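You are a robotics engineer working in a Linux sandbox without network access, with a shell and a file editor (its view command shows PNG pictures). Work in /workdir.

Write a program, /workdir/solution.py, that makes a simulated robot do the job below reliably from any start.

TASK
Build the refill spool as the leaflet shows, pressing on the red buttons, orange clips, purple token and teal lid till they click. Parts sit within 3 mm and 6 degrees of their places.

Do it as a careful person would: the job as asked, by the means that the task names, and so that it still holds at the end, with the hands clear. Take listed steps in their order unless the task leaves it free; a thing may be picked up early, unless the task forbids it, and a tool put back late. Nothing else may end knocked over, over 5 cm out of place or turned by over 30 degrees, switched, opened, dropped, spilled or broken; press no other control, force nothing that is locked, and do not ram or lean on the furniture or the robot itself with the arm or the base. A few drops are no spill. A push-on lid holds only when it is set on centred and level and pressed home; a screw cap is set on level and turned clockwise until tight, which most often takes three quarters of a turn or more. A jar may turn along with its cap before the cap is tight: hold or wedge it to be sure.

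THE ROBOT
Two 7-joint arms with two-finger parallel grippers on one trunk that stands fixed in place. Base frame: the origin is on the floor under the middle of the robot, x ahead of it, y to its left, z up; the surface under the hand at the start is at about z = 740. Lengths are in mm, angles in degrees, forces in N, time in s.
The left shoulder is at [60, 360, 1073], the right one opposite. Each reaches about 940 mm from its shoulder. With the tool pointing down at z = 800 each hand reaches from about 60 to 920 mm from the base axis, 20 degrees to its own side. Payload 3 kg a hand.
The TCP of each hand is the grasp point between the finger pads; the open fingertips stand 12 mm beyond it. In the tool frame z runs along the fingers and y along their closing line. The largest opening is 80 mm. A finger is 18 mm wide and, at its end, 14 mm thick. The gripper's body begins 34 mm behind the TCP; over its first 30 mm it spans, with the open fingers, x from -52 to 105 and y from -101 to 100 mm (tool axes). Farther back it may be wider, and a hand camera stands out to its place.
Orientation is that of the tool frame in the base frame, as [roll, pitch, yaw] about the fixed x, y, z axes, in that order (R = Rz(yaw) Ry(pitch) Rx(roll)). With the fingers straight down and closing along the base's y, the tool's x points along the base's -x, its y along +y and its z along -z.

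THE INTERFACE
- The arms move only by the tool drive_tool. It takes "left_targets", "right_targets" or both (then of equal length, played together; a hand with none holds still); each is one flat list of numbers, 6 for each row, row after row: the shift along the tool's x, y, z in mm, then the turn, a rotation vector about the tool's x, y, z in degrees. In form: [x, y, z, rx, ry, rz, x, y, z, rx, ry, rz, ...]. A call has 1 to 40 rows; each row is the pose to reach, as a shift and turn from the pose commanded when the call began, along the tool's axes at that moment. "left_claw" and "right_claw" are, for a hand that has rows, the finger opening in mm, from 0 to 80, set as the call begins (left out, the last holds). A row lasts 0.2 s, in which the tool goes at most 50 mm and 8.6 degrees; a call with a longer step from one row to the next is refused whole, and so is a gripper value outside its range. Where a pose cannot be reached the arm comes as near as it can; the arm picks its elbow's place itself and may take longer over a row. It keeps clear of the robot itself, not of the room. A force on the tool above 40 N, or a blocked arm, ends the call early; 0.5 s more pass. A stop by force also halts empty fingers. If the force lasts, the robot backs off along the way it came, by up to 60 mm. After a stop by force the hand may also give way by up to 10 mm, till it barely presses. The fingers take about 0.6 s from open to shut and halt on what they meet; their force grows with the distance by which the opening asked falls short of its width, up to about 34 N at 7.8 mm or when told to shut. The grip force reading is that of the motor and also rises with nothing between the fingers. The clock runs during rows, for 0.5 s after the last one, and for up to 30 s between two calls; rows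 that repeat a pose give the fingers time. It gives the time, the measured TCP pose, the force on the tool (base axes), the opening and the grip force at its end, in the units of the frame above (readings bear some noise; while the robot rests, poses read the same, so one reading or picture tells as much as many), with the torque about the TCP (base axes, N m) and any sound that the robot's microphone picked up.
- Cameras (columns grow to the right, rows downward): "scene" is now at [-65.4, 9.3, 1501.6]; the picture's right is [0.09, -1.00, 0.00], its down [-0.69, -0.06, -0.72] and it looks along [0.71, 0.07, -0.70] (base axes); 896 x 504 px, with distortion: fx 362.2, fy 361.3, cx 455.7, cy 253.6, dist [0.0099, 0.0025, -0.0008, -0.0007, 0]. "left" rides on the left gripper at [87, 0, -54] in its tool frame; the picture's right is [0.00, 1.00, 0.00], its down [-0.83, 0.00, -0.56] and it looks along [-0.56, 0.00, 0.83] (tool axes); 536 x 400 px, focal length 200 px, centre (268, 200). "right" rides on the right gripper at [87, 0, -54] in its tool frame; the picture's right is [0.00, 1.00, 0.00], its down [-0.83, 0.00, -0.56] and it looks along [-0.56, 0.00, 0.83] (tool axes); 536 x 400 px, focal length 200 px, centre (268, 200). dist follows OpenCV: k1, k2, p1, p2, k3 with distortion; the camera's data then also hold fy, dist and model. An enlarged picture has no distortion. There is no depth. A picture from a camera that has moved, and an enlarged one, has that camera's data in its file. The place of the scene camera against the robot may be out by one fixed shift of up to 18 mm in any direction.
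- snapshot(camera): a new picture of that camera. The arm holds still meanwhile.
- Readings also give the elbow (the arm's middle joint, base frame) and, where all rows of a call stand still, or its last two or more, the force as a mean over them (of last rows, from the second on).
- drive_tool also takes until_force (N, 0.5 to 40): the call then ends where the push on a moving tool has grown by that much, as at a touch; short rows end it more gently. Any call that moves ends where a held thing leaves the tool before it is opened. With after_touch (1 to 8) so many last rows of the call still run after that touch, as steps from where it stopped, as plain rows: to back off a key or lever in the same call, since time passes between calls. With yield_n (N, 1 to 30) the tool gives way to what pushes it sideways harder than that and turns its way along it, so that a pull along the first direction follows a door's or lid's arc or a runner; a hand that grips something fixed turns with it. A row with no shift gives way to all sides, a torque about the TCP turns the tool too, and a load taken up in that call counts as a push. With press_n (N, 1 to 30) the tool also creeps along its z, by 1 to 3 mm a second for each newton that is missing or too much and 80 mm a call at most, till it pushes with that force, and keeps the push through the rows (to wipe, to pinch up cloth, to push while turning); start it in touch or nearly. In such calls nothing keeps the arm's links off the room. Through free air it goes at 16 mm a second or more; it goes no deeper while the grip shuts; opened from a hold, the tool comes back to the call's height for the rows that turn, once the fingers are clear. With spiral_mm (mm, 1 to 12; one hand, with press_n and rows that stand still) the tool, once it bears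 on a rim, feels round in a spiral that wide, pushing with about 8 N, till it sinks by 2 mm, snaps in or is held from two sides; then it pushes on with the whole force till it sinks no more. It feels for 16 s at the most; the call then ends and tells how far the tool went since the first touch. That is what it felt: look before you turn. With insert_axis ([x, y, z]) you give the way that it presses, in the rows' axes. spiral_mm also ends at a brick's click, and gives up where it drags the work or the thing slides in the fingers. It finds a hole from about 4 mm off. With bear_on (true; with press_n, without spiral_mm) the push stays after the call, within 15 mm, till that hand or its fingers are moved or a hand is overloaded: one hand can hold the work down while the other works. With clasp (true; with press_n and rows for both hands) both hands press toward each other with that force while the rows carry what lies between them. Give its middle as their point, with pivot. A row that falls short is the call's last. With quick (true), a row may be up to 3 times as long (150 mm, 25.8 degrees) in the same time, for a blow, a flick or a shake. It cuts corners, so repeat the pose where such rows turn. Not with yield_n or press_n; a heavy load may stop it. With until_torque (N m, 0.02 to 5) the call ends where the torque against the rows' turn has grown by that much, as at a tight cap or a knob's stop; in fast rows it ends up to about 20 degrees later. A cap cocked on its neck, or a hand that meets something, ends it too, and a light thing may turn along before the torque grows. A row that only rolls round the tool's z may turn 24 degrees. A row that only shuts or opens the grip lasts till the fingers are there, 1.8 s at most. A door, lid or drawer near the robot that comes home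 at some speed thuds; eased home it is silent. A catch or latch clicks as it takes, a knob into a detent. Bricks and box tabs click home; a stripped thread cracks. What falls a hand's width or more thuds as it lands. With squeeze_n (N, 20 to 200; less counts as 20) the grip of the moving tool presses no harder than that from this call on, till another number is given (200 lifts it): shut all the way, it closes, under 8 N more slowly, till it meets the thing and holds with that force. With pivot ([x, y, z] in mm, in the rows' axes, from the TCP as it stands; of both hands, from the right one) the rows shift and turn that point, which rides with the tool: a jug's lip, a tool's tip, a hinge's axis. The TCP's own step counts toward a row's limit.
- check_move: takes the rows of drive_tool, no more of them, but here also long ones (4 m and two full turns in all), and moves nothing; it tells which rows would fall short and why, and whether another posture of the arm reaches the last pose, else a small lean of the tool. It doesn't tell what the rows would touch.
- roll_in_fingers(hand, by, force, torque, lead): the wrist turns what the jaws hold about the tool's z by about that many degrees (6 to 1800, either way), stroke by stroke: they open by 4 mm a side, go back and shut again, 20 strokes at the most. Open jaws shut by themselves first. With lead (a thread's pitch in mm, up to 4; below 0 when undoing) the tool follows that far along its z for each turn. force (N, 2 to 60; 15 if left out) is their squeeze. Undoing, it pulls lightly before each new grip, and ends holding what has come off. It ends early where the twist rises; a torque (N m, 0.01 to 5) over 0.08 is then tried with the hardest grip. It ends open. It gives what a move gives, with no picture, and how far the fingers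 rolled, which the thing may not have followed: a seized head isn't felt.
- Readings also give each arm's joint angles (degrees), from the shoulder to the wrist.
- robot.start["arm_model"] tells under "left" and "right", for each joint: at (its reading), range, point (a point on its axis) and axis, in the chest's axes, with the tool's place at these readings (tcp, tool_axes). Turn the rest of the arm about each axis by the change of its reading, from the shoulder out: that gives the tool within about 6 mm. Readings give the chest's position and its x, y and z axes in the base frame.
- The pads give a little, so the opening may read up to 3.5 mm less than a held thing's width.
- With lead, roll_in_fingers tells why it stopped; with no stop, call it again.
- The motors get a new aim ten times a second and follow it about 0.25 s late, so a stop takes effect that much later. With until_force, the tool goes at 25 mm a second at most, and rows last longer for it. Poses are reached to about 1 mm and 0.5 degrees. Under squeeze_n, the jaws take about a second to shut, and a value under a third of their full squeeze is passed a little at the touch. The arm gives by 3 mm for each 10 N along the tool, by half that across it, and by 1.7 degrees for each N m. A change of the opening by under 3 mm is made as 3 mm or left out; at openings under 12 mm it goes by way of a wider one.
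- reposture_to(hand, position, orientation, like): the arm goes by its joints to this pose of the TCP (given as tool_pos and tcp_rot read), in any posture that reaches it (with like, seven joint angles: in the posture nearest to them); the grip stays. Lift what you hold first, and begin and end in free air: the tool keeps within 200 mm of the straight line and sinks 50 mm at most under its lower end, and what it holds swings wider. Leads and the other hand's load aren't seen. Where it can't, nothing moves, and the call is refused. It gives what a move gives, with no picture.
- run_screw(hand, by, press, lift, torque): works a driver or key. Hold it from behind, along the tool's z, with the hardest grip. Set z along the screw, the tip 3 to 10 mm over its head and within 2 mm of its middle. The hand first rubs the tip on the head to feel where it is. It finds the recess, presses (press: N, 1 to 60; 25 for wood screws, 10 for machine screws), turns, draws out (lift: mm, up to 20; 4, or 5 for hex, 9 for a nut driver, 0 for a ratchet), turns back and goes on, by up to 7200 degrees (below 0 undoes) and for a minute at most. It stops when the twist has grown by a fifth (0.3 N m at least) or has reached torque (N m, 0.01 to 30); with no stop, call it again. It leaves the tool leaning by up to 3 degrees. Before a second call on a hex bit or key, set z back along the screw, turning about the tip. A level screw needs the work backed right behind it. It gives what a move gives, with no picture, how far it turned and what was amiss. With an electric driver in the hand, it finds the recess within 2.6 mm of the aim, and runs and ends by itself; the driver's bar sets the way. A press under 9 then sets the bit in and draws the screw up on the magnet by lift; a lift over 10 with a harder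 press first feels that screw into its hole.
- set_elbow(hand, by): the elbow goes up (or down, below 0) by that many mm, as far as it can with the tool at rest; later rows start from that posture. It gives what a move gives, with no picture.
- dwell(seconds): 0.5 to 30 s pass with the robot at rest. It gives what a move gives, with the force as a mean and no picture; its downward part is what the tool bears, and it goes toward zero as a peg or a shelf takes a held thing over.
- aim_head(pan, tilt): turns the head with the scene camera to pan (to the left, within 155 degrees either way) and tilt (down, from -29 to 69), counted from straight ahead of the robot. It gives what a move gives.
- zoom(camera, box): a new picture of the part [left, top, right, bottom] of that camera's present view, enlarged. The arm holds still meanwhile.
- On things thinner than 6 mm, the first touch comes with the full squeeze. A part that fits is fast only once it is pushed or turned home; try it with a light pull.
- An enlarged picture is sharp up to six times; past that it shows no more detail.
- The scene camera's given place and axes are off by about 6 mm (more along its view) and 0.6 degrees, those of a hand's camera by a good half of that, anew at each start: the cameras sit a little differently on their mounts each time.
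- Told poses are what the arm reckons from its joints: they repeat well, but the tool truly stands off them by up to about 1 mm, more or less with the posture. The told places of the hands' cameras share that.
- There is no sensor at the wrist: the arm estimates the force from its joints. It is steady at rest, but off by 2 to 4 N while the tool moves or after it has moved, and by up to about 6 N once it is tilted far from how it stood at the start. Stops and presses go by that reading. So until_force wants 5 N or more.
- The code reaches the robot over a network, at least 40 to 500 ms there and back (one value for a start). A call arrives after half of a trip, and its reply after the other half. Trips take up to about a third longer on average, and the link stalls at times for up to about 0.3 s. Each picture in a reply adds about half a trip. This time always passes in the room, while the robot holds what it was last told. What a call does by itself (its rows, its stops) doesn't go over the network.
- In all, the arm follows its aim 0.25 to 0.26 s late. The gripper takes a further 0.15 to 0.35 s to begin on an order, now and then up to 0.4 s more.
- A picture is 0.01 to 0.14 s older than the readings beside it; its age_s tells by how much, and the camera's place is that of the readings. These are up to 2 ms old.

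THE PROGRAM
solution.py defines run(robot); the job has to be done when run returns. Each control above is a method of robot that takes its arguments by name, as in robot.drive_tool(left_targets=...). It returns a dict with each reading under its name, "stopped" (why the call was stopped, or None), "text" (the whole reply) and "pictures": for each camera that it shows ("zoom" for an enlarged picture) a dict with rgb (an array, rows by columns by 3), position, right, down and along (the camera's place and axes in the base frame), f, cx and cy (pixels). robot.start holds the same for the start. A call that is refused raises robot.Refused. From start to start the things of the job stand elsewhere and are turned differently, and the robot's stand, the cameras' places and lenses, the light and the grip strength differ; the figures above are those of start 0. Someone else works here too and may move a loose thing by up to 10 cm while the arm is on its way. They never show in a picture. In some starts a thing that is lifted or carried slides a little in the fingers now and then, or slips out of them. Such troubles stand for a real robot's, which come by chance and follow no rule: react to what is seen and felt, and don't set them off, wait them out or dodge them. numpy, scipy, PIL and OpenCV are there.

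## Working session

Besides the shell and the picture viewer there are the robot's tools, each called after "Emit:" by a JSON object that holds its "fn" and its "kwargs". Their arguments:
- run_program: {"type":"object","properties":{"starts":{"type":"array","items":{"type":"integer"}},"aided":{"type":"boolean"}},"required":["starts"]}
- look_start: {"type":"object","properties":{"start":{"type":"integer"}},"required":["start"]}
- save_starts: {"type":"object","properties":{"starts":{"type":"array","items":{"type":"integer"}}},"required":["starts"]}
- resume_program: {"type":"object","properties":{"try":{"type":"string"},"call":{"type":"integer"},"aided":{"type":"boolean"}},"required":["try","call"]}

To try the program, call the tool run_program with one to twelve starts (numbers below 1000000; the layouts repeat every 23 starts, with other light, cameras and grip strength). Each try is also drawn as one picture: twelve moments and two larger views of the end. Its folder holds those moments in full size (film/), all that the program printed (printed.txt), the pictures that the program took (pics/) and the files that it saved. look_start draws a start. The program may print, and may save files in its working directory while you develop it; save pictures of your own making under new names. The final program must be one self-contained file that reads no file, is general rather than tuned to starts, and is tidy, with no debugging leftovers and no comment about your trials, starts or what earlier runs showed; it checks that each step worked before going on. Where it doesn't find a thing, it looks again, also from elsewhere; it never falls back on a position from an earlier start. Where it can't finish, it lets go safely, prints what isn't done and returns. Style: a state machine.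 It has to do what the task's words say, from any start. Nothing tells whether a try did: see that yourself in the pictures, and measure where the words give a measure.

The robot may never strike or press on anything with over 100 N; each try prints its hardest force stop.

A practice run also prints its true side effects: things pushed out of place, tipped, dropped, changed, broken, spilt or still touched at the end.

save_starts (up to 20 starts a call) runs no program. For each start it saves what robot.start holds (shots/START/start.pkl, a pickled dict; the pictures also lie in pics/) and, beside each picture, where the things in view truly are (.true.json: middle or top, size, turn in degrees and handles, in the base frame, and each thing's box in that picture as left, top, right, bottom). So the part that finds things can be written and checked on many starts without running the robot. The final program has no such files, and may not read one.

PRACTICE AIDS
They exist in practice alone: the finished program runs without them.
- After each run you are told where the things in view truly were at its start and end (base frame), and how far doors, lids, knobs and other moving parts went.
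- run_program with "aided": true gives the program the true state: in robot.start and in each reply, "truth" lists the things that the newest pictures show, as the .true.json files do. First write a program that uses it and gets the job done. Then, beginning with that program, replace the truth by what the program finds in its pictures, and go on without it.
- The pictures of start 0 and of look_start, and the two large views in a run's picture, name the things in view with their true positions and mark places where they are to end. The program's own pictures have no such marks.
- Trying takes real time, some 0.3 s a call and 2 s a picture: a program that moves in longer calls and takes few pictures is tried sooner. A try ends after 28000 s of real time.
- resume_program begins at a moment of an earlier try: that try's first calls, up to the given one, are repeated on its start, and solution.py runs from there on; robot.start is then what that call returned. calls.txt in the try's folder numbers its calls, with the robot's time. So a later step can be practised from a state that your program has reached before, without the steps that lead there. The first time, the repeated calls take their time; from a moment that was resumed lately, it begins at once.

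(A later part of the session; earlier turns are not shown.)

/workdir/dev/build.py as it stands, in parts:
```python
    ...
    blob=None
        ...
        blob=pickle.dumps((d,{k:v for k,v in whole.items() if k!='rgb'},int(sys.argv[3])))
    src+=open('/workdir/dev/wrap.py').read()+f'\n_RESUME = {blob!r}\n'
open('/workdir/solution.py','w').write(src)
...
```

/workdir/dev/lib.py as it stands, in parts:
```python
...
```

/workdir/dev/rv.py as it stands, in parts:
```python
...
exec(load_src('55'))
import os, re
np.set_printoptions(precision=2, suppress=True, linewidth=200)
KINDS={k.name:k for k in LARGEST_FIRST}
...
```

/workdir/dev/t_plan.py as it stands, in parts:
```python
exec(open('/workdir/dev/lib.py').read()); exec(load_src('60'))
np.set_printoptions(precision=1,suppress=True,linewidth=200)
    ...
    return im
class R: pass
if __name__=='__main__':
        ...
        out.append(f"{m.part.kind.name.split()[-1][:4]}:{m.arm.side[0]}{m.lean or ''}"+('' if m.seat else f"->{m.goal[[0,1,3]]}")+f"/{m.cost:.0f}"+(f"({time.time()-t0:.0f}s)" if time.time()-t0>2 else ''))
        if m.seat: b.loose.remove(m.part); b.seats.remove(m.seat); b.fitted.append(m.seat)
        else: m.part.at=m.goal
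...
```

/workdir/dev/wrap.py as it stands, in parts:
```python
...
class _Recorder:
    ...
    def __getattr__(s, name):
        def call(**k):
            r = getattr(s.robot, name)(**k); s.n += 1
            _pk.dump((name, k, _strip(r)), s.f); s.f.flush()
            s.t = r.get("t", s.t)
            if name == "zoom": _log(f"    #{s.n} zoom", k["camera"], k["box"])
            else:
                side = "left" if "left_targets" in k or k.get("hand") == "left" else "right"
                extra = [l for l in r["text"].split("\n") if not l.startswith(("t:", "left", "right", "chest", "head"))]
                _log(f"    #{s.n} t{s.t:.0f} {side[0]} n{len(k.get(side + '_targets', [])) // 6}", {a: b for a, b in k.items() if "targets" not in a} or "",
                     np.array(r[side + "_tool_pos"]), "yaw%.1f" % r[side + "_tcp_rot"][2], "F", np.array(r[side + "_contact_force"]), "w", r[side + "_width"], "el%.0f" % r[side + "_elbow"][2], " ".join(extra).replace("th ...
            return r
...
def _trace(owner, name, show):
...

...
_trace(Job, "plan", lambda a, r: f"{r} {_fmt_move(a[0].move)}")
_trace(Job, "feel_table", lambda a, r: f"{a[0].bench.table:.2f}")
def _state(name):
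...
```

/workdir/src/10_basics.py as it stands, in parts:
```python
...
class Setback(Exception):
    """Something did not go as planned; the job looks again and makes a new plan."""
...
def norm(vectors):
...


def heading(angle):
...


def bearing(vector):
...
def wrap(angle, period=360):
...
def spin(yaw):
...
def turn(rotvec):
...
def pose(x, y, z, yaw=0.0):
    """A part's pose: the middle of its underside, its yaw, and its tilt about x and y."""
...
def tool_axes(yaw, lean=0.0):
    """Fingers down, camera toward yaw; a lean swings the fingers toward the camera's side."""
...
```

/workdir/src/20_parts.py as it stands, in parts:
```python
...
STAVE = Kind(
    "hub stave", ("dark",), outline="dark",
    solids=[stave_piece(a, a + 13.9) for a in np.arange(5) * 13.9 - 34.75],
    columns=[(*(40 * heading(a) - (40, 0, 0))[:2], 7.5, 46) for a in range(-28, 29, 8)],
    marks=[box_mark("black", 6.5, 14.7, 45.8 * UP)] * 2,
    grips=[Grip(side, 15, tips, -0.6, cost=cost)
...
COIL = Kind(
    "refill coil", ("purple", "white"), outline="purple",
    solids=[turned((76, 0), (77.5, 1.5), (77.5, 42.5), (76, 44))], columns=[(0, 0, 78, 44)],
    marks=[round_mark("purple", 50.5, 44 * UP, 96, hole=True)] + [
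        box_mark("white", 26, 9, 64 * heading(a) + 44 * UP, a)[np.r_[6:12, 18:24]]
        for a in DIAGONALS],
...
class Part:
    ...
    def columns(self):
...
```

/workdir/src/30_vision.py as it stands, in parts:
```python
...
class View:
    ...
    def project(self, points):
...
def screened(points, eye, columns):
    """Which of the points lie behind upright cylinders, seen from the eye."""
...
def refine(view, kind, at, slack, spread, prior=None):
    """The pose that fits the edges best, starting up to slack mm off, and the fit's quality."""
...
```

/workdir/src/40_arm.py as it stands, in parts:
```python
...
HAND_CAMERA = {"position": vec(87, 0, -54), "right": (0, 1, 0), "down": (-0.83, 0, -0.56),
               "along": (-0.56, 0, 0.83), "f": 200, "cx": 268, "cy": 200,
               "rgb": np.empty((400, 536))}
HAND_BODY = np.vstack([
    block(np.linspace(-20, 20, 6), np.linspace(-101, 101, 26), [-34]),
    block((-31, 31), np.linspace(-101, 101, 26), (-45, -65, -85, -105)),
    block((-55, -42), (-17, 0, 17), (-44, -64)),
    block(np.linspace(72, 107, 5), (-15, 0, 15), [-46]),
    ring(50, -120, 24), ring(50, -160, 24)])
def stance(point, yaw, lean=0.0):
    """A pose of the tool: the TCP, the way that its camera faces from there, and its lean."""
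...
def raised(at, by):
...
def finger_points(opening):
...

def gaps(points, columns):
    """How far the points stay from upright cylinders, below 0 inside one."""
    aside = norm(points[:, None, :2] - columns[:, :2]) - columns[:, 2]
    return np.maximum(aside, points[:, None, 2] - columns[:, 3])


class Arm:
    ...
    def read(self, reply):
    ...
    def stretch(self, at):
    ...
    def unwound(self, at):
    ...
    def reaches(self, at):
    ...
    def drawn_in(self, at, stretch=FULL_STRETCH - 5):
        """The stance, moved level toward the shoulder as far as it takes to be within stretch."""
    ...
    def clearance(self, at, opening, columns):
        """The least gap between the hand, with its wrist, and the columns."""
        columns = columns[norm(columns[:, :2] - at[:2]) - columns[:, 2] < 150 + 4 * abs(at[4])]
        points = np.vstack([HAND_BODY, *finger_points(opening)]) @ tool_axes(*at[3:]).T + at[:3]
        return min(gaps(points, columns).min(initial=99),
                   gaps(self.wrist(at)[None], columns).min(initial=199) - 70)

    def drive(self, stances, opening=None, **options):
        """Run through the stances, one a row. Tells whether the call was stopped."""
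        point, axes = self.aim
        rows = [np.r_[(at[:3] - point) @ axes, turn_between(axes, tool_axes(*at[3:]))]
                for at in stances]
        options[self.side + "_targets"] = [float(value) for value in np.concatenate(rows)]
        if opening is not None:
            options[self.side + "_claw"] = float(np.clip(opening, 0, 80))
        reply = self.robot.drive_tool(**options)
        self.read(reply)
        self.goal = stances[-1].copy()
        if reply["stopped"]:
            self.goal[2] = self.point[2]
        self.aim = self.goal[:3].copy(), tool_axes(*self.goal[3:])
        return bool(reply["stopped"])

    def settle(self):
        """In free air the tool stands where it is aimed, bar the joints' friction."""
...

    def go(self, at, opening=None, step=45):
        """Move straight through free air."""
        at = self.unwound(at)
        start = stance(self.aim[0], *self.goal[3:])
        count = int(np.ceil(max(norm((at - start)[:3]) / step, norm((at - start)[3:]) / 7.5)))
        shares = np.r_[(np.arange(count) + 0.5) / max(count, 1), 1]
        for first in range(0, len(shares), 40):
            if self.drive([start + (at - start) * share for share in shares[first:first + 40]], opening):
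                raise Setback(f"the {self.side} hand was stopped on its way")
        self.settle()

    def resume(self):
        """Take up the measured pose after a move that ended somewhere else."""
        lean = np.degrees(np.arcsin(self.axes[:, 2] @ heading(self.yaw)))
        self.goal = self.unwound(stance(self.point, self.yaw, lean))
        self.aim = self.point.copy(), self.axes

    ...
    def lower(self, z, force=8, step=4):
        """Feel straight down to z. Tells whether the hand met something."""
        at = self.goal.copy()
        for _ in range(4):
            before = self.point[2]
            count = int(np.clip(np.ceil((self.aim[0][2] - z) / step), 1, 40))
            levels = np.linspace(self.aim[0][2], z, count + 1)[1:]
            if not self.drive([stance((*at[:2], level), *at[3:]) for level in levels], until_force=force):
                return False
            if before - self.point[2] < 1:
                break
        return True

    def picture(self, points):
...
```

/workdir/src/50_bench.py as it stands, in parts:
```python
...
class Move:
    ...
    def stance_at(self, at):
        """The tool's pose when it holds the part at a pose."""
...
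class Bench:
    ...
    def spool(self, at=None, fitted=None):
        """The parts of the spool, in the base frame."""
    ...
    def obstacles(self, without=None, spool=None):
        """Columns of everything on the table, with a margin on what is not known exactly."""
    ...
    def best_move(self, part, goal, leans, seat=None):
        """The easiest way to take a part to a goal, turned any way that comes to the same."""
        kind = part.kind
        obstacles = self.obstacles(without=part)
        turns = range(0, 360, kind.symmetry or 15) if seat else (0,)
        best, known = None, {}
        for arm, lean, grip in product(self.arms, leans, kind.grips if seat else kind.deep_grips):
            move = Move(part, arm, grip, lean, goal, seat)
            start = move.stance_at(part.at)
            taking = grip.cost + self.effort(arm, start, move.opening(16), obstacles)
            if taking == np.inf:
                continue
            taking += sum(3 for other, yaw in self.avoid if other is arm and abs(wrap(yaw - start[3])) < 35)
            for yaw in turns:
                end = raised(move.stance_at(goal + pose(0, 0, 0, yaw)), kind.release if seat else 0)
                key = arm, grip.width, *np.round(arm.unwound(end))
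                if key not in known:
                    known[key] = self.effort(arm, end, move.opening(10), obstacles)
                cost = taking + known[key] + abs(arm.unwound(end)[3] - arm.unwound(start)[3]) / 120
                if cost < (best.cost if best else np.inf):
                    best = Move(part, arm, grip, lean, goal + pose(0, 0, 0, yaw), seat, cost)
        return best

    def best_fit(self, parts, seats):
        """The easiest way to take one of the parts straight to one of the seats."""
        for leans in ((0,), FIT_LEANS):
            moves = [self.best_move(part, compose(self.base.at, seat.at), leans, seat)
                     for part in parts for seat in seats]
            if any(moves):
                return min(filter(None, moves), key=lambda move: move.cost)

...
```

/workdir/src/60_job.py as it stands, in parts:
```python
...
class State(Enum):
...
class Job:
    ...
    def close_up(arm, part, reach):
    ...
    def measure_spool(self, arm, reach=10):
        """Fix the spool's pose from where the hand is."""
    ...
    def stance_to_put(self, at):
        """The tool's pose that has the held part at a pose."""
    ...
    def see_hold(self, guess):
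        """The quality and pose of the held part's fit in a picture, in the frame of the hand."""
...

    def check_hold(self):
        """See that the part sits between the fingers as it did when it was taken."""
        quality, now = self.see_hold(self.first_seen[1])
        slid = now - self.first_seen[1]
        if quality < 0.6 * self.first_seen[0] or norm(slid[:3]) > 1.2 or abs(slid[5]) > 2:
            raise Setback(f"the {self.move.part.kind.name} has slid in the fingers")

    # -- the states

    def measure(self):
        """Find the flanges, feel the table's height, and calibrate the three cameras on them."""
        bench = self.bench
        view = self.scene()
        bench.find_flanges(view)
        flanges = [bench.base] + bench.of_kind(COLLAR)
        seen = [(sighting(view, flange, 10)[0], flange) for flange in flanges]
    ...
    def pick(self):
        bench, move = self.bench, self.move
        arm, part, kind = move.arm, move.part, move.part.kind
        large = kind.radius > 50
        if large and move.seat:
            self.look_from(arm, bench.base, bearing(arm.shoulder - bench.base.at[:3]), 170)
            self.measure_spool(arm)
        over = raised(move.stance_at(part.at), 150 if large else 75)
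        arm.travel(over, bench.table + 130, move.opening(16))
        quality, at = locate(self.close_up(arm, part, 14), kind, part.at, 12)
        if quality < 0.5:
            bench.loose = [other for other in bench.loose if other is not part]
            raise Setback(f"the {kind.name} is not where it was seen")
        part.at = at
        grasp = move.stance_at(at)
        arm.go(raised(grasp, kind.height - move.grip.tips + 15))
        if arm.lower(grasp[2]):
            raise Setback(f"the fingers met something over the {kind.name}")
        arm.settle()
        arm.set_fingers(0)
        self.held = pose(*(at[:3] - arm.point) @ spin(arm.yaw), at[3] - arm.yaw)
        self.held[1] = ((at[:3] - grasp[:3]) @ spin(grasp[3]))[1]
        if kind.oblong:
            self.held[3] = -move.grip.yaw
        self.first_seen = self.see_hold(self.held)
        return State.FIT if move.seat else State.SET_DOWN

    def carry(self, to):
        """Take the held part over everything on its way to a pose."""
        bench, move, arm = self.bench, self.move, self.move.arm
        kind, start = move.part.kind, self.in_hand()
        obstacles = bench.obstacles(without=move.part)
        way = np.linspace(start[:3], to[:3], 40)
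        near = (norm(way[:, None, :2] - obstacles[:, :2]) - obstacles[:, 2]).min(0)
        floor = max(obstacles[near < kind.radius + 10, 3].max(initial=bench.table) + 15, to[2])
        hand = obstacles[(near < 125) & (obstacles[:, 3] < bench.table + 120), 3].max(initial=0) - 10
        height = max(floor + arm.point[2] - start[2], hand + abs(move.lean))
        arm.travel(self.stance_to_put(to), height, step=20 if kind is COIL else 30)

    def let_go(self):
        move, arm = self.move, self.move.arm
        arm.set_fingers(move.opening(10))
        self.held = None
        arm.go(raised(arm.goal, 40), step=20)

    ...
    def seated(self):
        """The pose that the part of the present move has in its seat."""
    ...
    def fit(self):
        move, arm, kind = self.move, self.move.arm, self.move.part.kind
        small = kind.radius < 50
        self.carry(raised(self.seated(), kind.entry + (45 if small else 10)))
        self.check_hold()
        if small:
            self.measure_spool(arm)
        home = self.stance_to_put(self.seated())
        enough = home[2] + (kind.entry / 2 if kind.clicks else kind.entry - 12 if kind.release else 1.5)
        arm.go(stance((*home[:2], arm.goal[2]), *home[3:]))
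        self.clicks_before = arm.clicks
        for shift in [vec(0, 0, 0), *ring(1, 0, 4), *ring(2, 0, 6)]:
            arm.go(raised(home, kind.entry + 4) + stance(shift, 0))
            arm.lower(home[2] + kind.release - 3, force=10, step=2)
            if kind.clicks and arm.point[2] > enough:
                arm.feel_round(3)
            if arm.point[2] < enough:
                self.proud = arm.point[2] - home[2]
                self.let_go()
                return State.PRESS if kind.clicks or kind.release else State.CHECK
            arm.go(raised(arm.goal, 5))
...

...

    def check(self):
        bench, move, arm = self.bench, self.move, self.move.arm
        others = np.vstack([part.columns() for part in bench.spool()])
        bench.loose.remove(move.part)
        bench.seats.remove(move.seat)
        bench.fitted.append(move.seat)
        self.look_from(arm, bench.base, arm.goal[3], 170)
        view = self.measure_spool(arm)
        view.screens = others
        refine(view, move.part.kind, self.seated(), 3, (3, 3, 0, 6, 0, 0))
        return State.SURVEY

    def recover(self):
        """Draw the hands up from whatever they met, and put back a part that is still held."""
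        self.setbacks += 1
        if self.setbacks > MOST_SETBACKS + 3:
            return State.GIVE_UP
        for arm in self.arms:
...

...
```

```bash
cd /workdir && cat > dev/ed.py <<'E'
def sub(f,a,b):
    f={'b':'src/10_basics.py','p':'src/20_parts.py','v':'src/30_vision.py','a':'src/40_arm.py','B':'src/50_bench.py','j':'src/60_job.py','w':'dev/wrap.py'}.get(f,f)
    s=open('/workdir/'+f).read(); assert s.count(a)==1,(f,s.count(a),a); open('/workdir/'+f,'w').write(s.replace(a,b))
def between(f,a,z,b):
    """replace from a up to (not including) z"""
    f={'b':'src/10_basics.py','p':'src/20_parts.py','v':'src/30_vision.py','a':'src/40_arm.py','B':'src/50_bench.py','j':'src/60_job.py','w':'dev/wrap.py'}.get(f,f)
    s=open('/workdir/'+f).read(); assert s.count(a)==1,(f,s.count(a),a); i=s.index(a); k=s.index(z,i+1); open('/workdir/'+f,'w').write(s[:i]+b+s[k:])
E
python3 - <<'E'
exec(open('/workdir/dev/ed.py').read())
sub('a','''def gaps(points, columns):''','''def hand_points(at, opening):
    return np.vstack([HAND_BODY, *finger_points(opening)]) @ tool_axes(*at[3:]).T + at[:3]


def eye(at):
    """Where the hand's camera is at a stance."""
    return at[:3] + tool_axes(*at[3:]) @ HAND_CAMERA["position"]


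def rise_over(points, columns, margin=0):
    """How far the points have to rise to be over all the columns that are within margin."""
    aside = norm(points[:, None, :2] - columns[:, :2]) - columns[:, 2]
    return (columns[:, 3] - points[:, None, 2])[aside < margin].max(initial=-np.inf)


def gaps(points, columns):''')
sub('a','''        points = np.vstack([HAND_BODY, *finger_points(opening)]) @ tool_axes(*at[3:]).T + at[:3]
        return min(gaps(points, columns).min(initial=99),''','''        return min(gaps(hand_points(at, opening), columns).min(initial=99),''')
between('a','    def go(self, at','    def resume','''    def follow(self, stances, opening=None, step=45):
        """Move through free air, by way of the stances."""
        way = np.array([stance(self.aim[0], *self.goal[3:]), *stances])
        legs = np.diff(way, axis=0)
        run = np.r_[0, np.cumsum(np.maximum(norm(legs[:, :3]) / step, norm(legs[:, 3:]) / 7.5))]
        count = int(np.ceil(run[-1]))
        stations = np.r_[(np.arange(count) + 0.5) / max(count, 1), 1] * run[-1]
        rows = np.column_stack([np.interp(stations, run, axis) for axis in way.T])
        for first in range(0, len(rows), 40):
            stopped = self.drive(rows[first:first + 40], opening)
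            if stopped:
                raise Setback(f"the {self.side} hand was stopped: {stopped}")
        self.settle()

    def go(self, at, opening=None, step=45):
        self.follow([self.unwound(at)], opening, step)

''')
sub('a','''Tells whether the call was stopped."""''','''Tells why the call was stopped, if it was."""''')
sub('a','''        return bool(reply["stopped"])''','''        return reply["stopped"]''')
sub('a','''            if before - self.point[2] < 1:
                break
''','''            if before - self.point[2] < 1:
                break
            step = min(step, 2)
''')
sub('B','''            taking += sum(3 for''','''            taking += 2 * screened(part.at[None, :3], eye(start), obstacles)[0]
            taking += sum(3 for''')
sub('B','''    def best_fit(self, parts, seats):''','''    def route(self, move, held, end):
        """Stances that carry a held part to the end one: low, and round other things if it can."""
        arm, radius = move.arm, move.part.kind.radius
        start, end = arm.goal, arm.unwound(end)
        things = self.obstacles(without=move.part)
        things[len(self.others):, 2] += 8
        shares = np.linspace(0, 1, 25)
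        straight = start + shares[:, None] * (end - start)
        straight[:, 2] = self.table - held[2] + 15
        aside = stance(heading(bearing(end - start) + 90), 0)
        options = []
        for bow, skew in product((0, 40, -40, 80, -80, 120, -120), (0, 30, -30)):
            way = straight + np.outer(bow * np.sin(np.pi * shares) + skew * np.sin(2 * np.pi * shares), aside)
            if (bow or skew) and not all(arm.reaches(raised(at, 40)) for at in way[1:-1]):
                continue
            risks = []
            for at in way:
                load = at[:3] + spin(at[3]) @ held[:3]
                near = things[norm(things[:, :2] - at[:2]) - things[:, 2] < 150]
                over = rise_over(load[None], things, radius) + 15
                hand = rise_over(hand_points(at, move.grip.width), near) + 10
                at[2] += np.clip(max(over, hand), 0, 140)
                overboard = cv2.pointPolygonTest(self.border, tuple(load[:2]), True) < 25
                risks.append(1 + max(over, hand, 0) / 40 + 4 * (over > 0) + 20 * overboard)
            run = np.r_[0, np.cumsum(norm(np.diff(way[:, :2], axis=0)) + 0.1)]
            options.append((np.gradient(run) @ risks, way, run))
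        _, way, run = min(options, key=lambda option: option[0])
        way[[0, -1], 2] = np.maximum(way[[0, -1], 2], (start[2], end[2]))
        way[:, 2] = (way[:, 2] - np.maximum(abs(run - run[:, None]) - 20, 0)).max(1)
        return way

    def best_fit(self, parts, seats):''')
between('j','    def check_hold','    # -- the states','''    def check_hold(self):
        """See how the part sits between the fingers, and allow for it if it has slid a little."""
        quality, now = self.see_hold(self.first_seen)
        slid = now - self.first_seen
        if quality < 0.4 or norm(slid[:3]) > 4 or abs(slid[5]) > 5:
            raise Setback(f"the {self.move.part.kind.name} has slid in the fingers")
        if norm(slid[:3]) > 1.3 or abs(slid[5]) > 1.5:
            self.held[:3] = (self.held[:3] + slid[:3]) @ turn([0, slid[5], 0])
            self.move.lean += slid[5]

''')
sub('j','''        grasp = move.stance_at(at)
        arm.go(raised(grasp, kind.height - move.grip.tips + 15))
''','''        grasp = move.stance_at(at)
        arm.go(raised(grasp, kind.height - move.grip.tips + 12))
        if not screened(at[None, :3], eye(arm.goal), bench.obstacles(without=part))[0]:
            quality, now = refine(self.close_up(arm, part, 8), kind, at, 2, (2, 2, 0, 2, 0, 0))
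            if quality < 0.3 or norm((now - at)[:2]) > 3:
                raise Setback(f"the {kind.name} has been moved")
''')
sub('j','''        self.first_seen = self.see_hold(self.held)
''','''        quality, seen = self.see_hold(self.held)
        self.first_seen = seen if quality > 0.5 else self.held.copy()
''')
between('j','    def carry(self','    def let_go','''    def carry(self, to):
        """Take the held part to a pose."""
        move, arm = self.move, self.move.arm
        end = self.stance_to_put(to)
        way = self.bench.route(move, self.held, end)
        step = 20 if move.part.kind in (COIL, STAVE) else 30
        arm.go(way[0], step=step)
        arm.follow(way[1:], step=step)
        if arm.goal[2] > end[2] + 1:
            arm.go(end, step=step)

''')
between('j','    def check(self)','    def recover','''    def check(self):
        """Look at the part in its seat."""
        bench, move, arm, kind = self.bench, self.move, self.move.arm, self.move.part.kind
        others = np.vstack([part.columns() for part in bench.spool()])
        bench.loose.remove(move.part)
        bench.seats.remove(move.seat)
        bench.fitted.append(move.seat)
        over = stance(raised(self.seated(), kind.height + (75 if kind.radius < 50 else 130))[:3], arm.goal[3])
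        arm.go(arm.drawn_in(over), opening=80)
        self.measure_spool(arm)
        view = self.close_up(arm, Part(kind, self.seated()), 8)
        view.screens = others
        refine(view, kind, self.seated(), 3, (3, 3, 0, 6, 0, 0))
        return State.SURVEY

''')
sub('j','''            if arm.point[2] < enough:
                self.proud = arm.point[2] - home[2]
''','''            self.proud = arm.point[2] - home[2]
            if arm.point[2] < enough:
''')
sub('w','''_trace(Job, "feel_table"''','''_trace(Job, "fit", lambda a, r: f"proud {a[0].proud:.1f}")
_trace(Bench, "route", lambda a, r: f"lift {(r[::3, 2] + a[2][2] - a[0].table).round()} len {norm(np.diff(r[:, :2], axis=0)).sum():.0f} of {norm((r[-1] - r[0])[:2]):.0f}")
_trace(Job, "feel_table"''')
sub('w','''if not l.startswith(("t:", "left", "right", "chest", "head"))]''','''if not l.startswith(("t:", "left", "right", "chest", "head", "stops so"))]''')
E
python3 - <<'E'
s=open('/workdir/dev/t_plan.py').read()
s=s.replace("        if m.seat: b.loose.remove","""        if 'ROUTE' in os.environ:
            a=m.arm; a.goal=a.unwound(m.stance_at(m.part.at)); job.held=pose(*(m.part.at[:3]-a.goal[:3])@spin(a.goal[3]),m.part.at[3]-a.goal[3]); k_=m.part.kind
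            t0=time.time(); w=b.route(m,job.held,job.stance_to_put(raised(m.goal,k_.entry+(45 if k_.radius<50 else 10) if m.seat else 15)))
            L=np.array([x[:3]+spin(x[3])@job.held[:3] for x in w]); print('     ',out[-1],(L[::2,2]-740).round(),'%.1fs'%(time.time()-t0),'%.0f'%max(a.stretch(x) for x in w))
            cv2.polylines(im,[v.project(L*(1,1,0)+(0,0,740)).astype(np.int32)],False,(255,255,0) if m.seat else (255,0,255),1); cv2.imwrite(f'/workdir/pics/s{k}.png',im[...,::-1])
        if m.seat: b.loose.remove""").replace("class R: pass","import os\nclass R: pass")
open('/workdir/dev/t_plan.py','w').write(s)
E
ROUTE=1 python3 dev/t_plan.py 7 | cut -c1-150
```

```text
START 7 [ 1.6 -7.  -3.8 -0.3  0.1  0.5] q0.88 n 16 maxerr [2.  0.8] 0.9 4.7 others 253 [1140.]
      butt:r->[605. -30.   0.]/0 [17. 22. 22. 22. 22. 22. 22. 22. 22. 22. 22. 22. 22.] 0.1s 612
      flan:l->[725.  45. -65.]/1 [15. 15. 15. 15. 15. 15. 15. 15. 15. 15. 15. 15. 15.] 0.1s 679
      stav:l/2 [ 15.  15.  15.  15.  19.  36.  59.  77.  77.  77.  88. 107. 107.] 0.2s 624
      stav:l/4 [ 17.  27.  37.  47.  57.  67.  77.  77.  87.  97. 107. 107. 107.] 0.2s 618
      stav:l/4 [ 15.  15.  15.  15.  15.  15.  19.  50.  77.  77.  77.  96. 107.] 0.2s 679
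      stav:l/5 [ 15.  15.  15.  15.  15.  15.  15.  15.  15.  29.  62.  91. 107.] 0.2s 674
      coil:l/3 [15. 15. 15. 15. 21. 43. 64. 77. 77. 77. 77. 77. 77.] 0.2s 625
      flan:r-6/9 [58. 63. 72. 77. 77. 77. 77. 77. 77. 77. 77. 77. 77.] 0.2s 699
      butt:r/3 [ 15.  15.  19.  33.  47.  59.  69.  69.  69.  82.  96. 107. 107.] 0.3s 651
      butt:l/5 [ 24.  37.  49.  61.  69.  69.  69.  70.  79.  89. 101. 107. 107.] 0.4s 618
      butt:l/6 [ 48.  62.  69.  69.  74.  75.  82.  82.  82.  87. 100. 107. 107.] 0.4s 679
      butt:l/7 [ 51.  62.  69.  69.  79.  82.  82.  82.  82.  82.  96. 107. 107.] 0.3s 674
      slee:l/2 [ 15.  15.  15.  15.  15.  15.  15.  15.  50.  69.  82.  92. 111.] 0.2s 650
      cart:l-6/7 [ 15.  15.  15.  15.  15.  15.  15.  15.  28.  69.  71. 101. 122.] 0.1s 702
      lid:r10->[ 815.  -300.   -27.9]/12 [15. 15. 15. 15. 15. 15. 15. 15. 15. 15. 15. 15. 15.] 0.1s 705
      lid:r/4 [ 15.  15.  15.  15.  15.  15.  29.  59.  69.  82.  91. 111. 121.] 0.2s 691
      toke:r/3 [ 15.  15.  22.  22.  15.  15.  15.  15.  15.  21.  54.  89. 105.] 0.2s 621
      clip:r/5 [ 15.  15.  15.  15.  15.  15.  29.  43.  58.  74.  90. 105. 105.] 0.3s 686
      clip:r/6 [ 15.  15.  15.  15.  16.  16.  26.  36.  50.  69.  69.  78. 105.] 0.2s 702
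    butt:r->[605. -30.   0.]/0 flan:l->[725.  45. -65.]/1 stav:l/2 stav:l/4 stav:l/4 stav:l/5 coil:l/3 flan:r-6/9 butt:r/3 butt:l/5 butt:l/6 butt:l/7 
```

View /workdir/pics/s7.png

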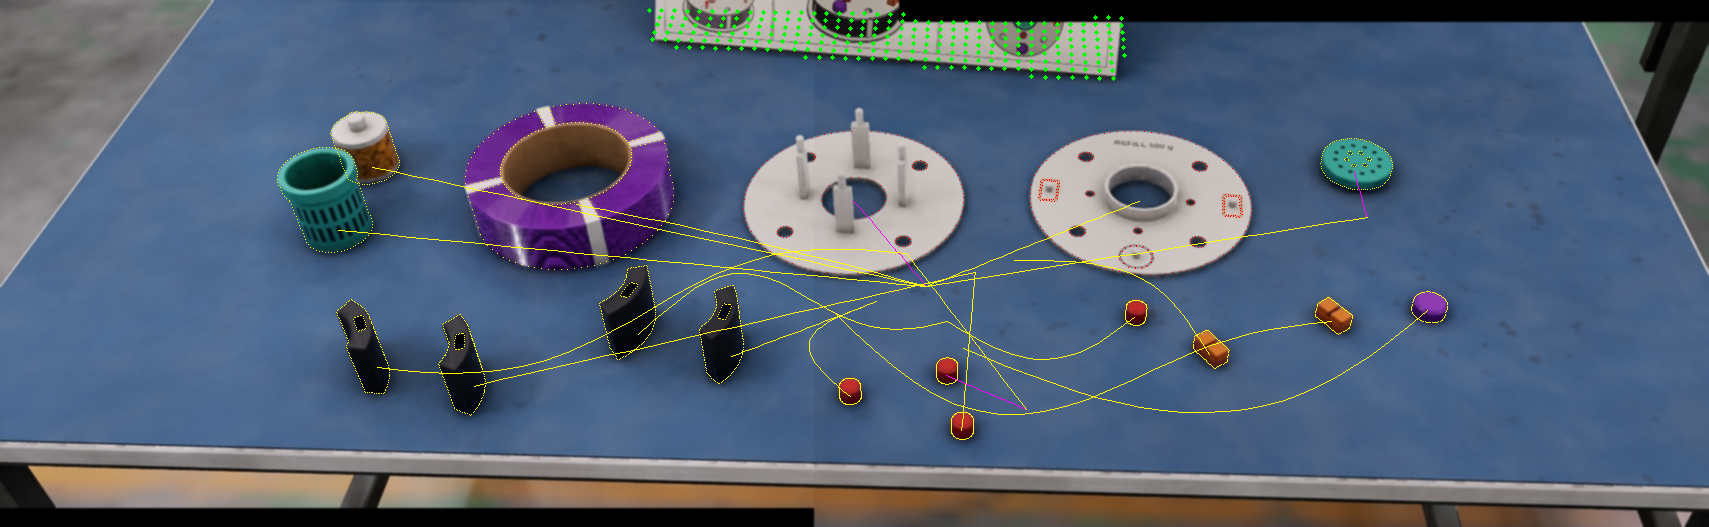

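```bash
cd /workdir && python3 - <<'E'
exec(open('/workdir/dev/ed.py').read())
sub('B','''                overboard = cv2.pointPolygonTest(self.border, tuple(load[:2]), True) < 25
                risks.append(1 + max(over, hand, 0) / 40 + 4 * (over > 0) + 20 * overboard)''','''                brink = (cv2.pointPolygonTest(self.border, tuple(load[:2]), True) < 45
                         or norm((load - self.base.at[:3])[:2]) < 36)
                risks.append(1 + max(over, hand, 0) / 40 + 4 * (over > 0) + 15 * brink)''')
E
python3 dev/build.py dev
```

```text
built 1502 lines
```

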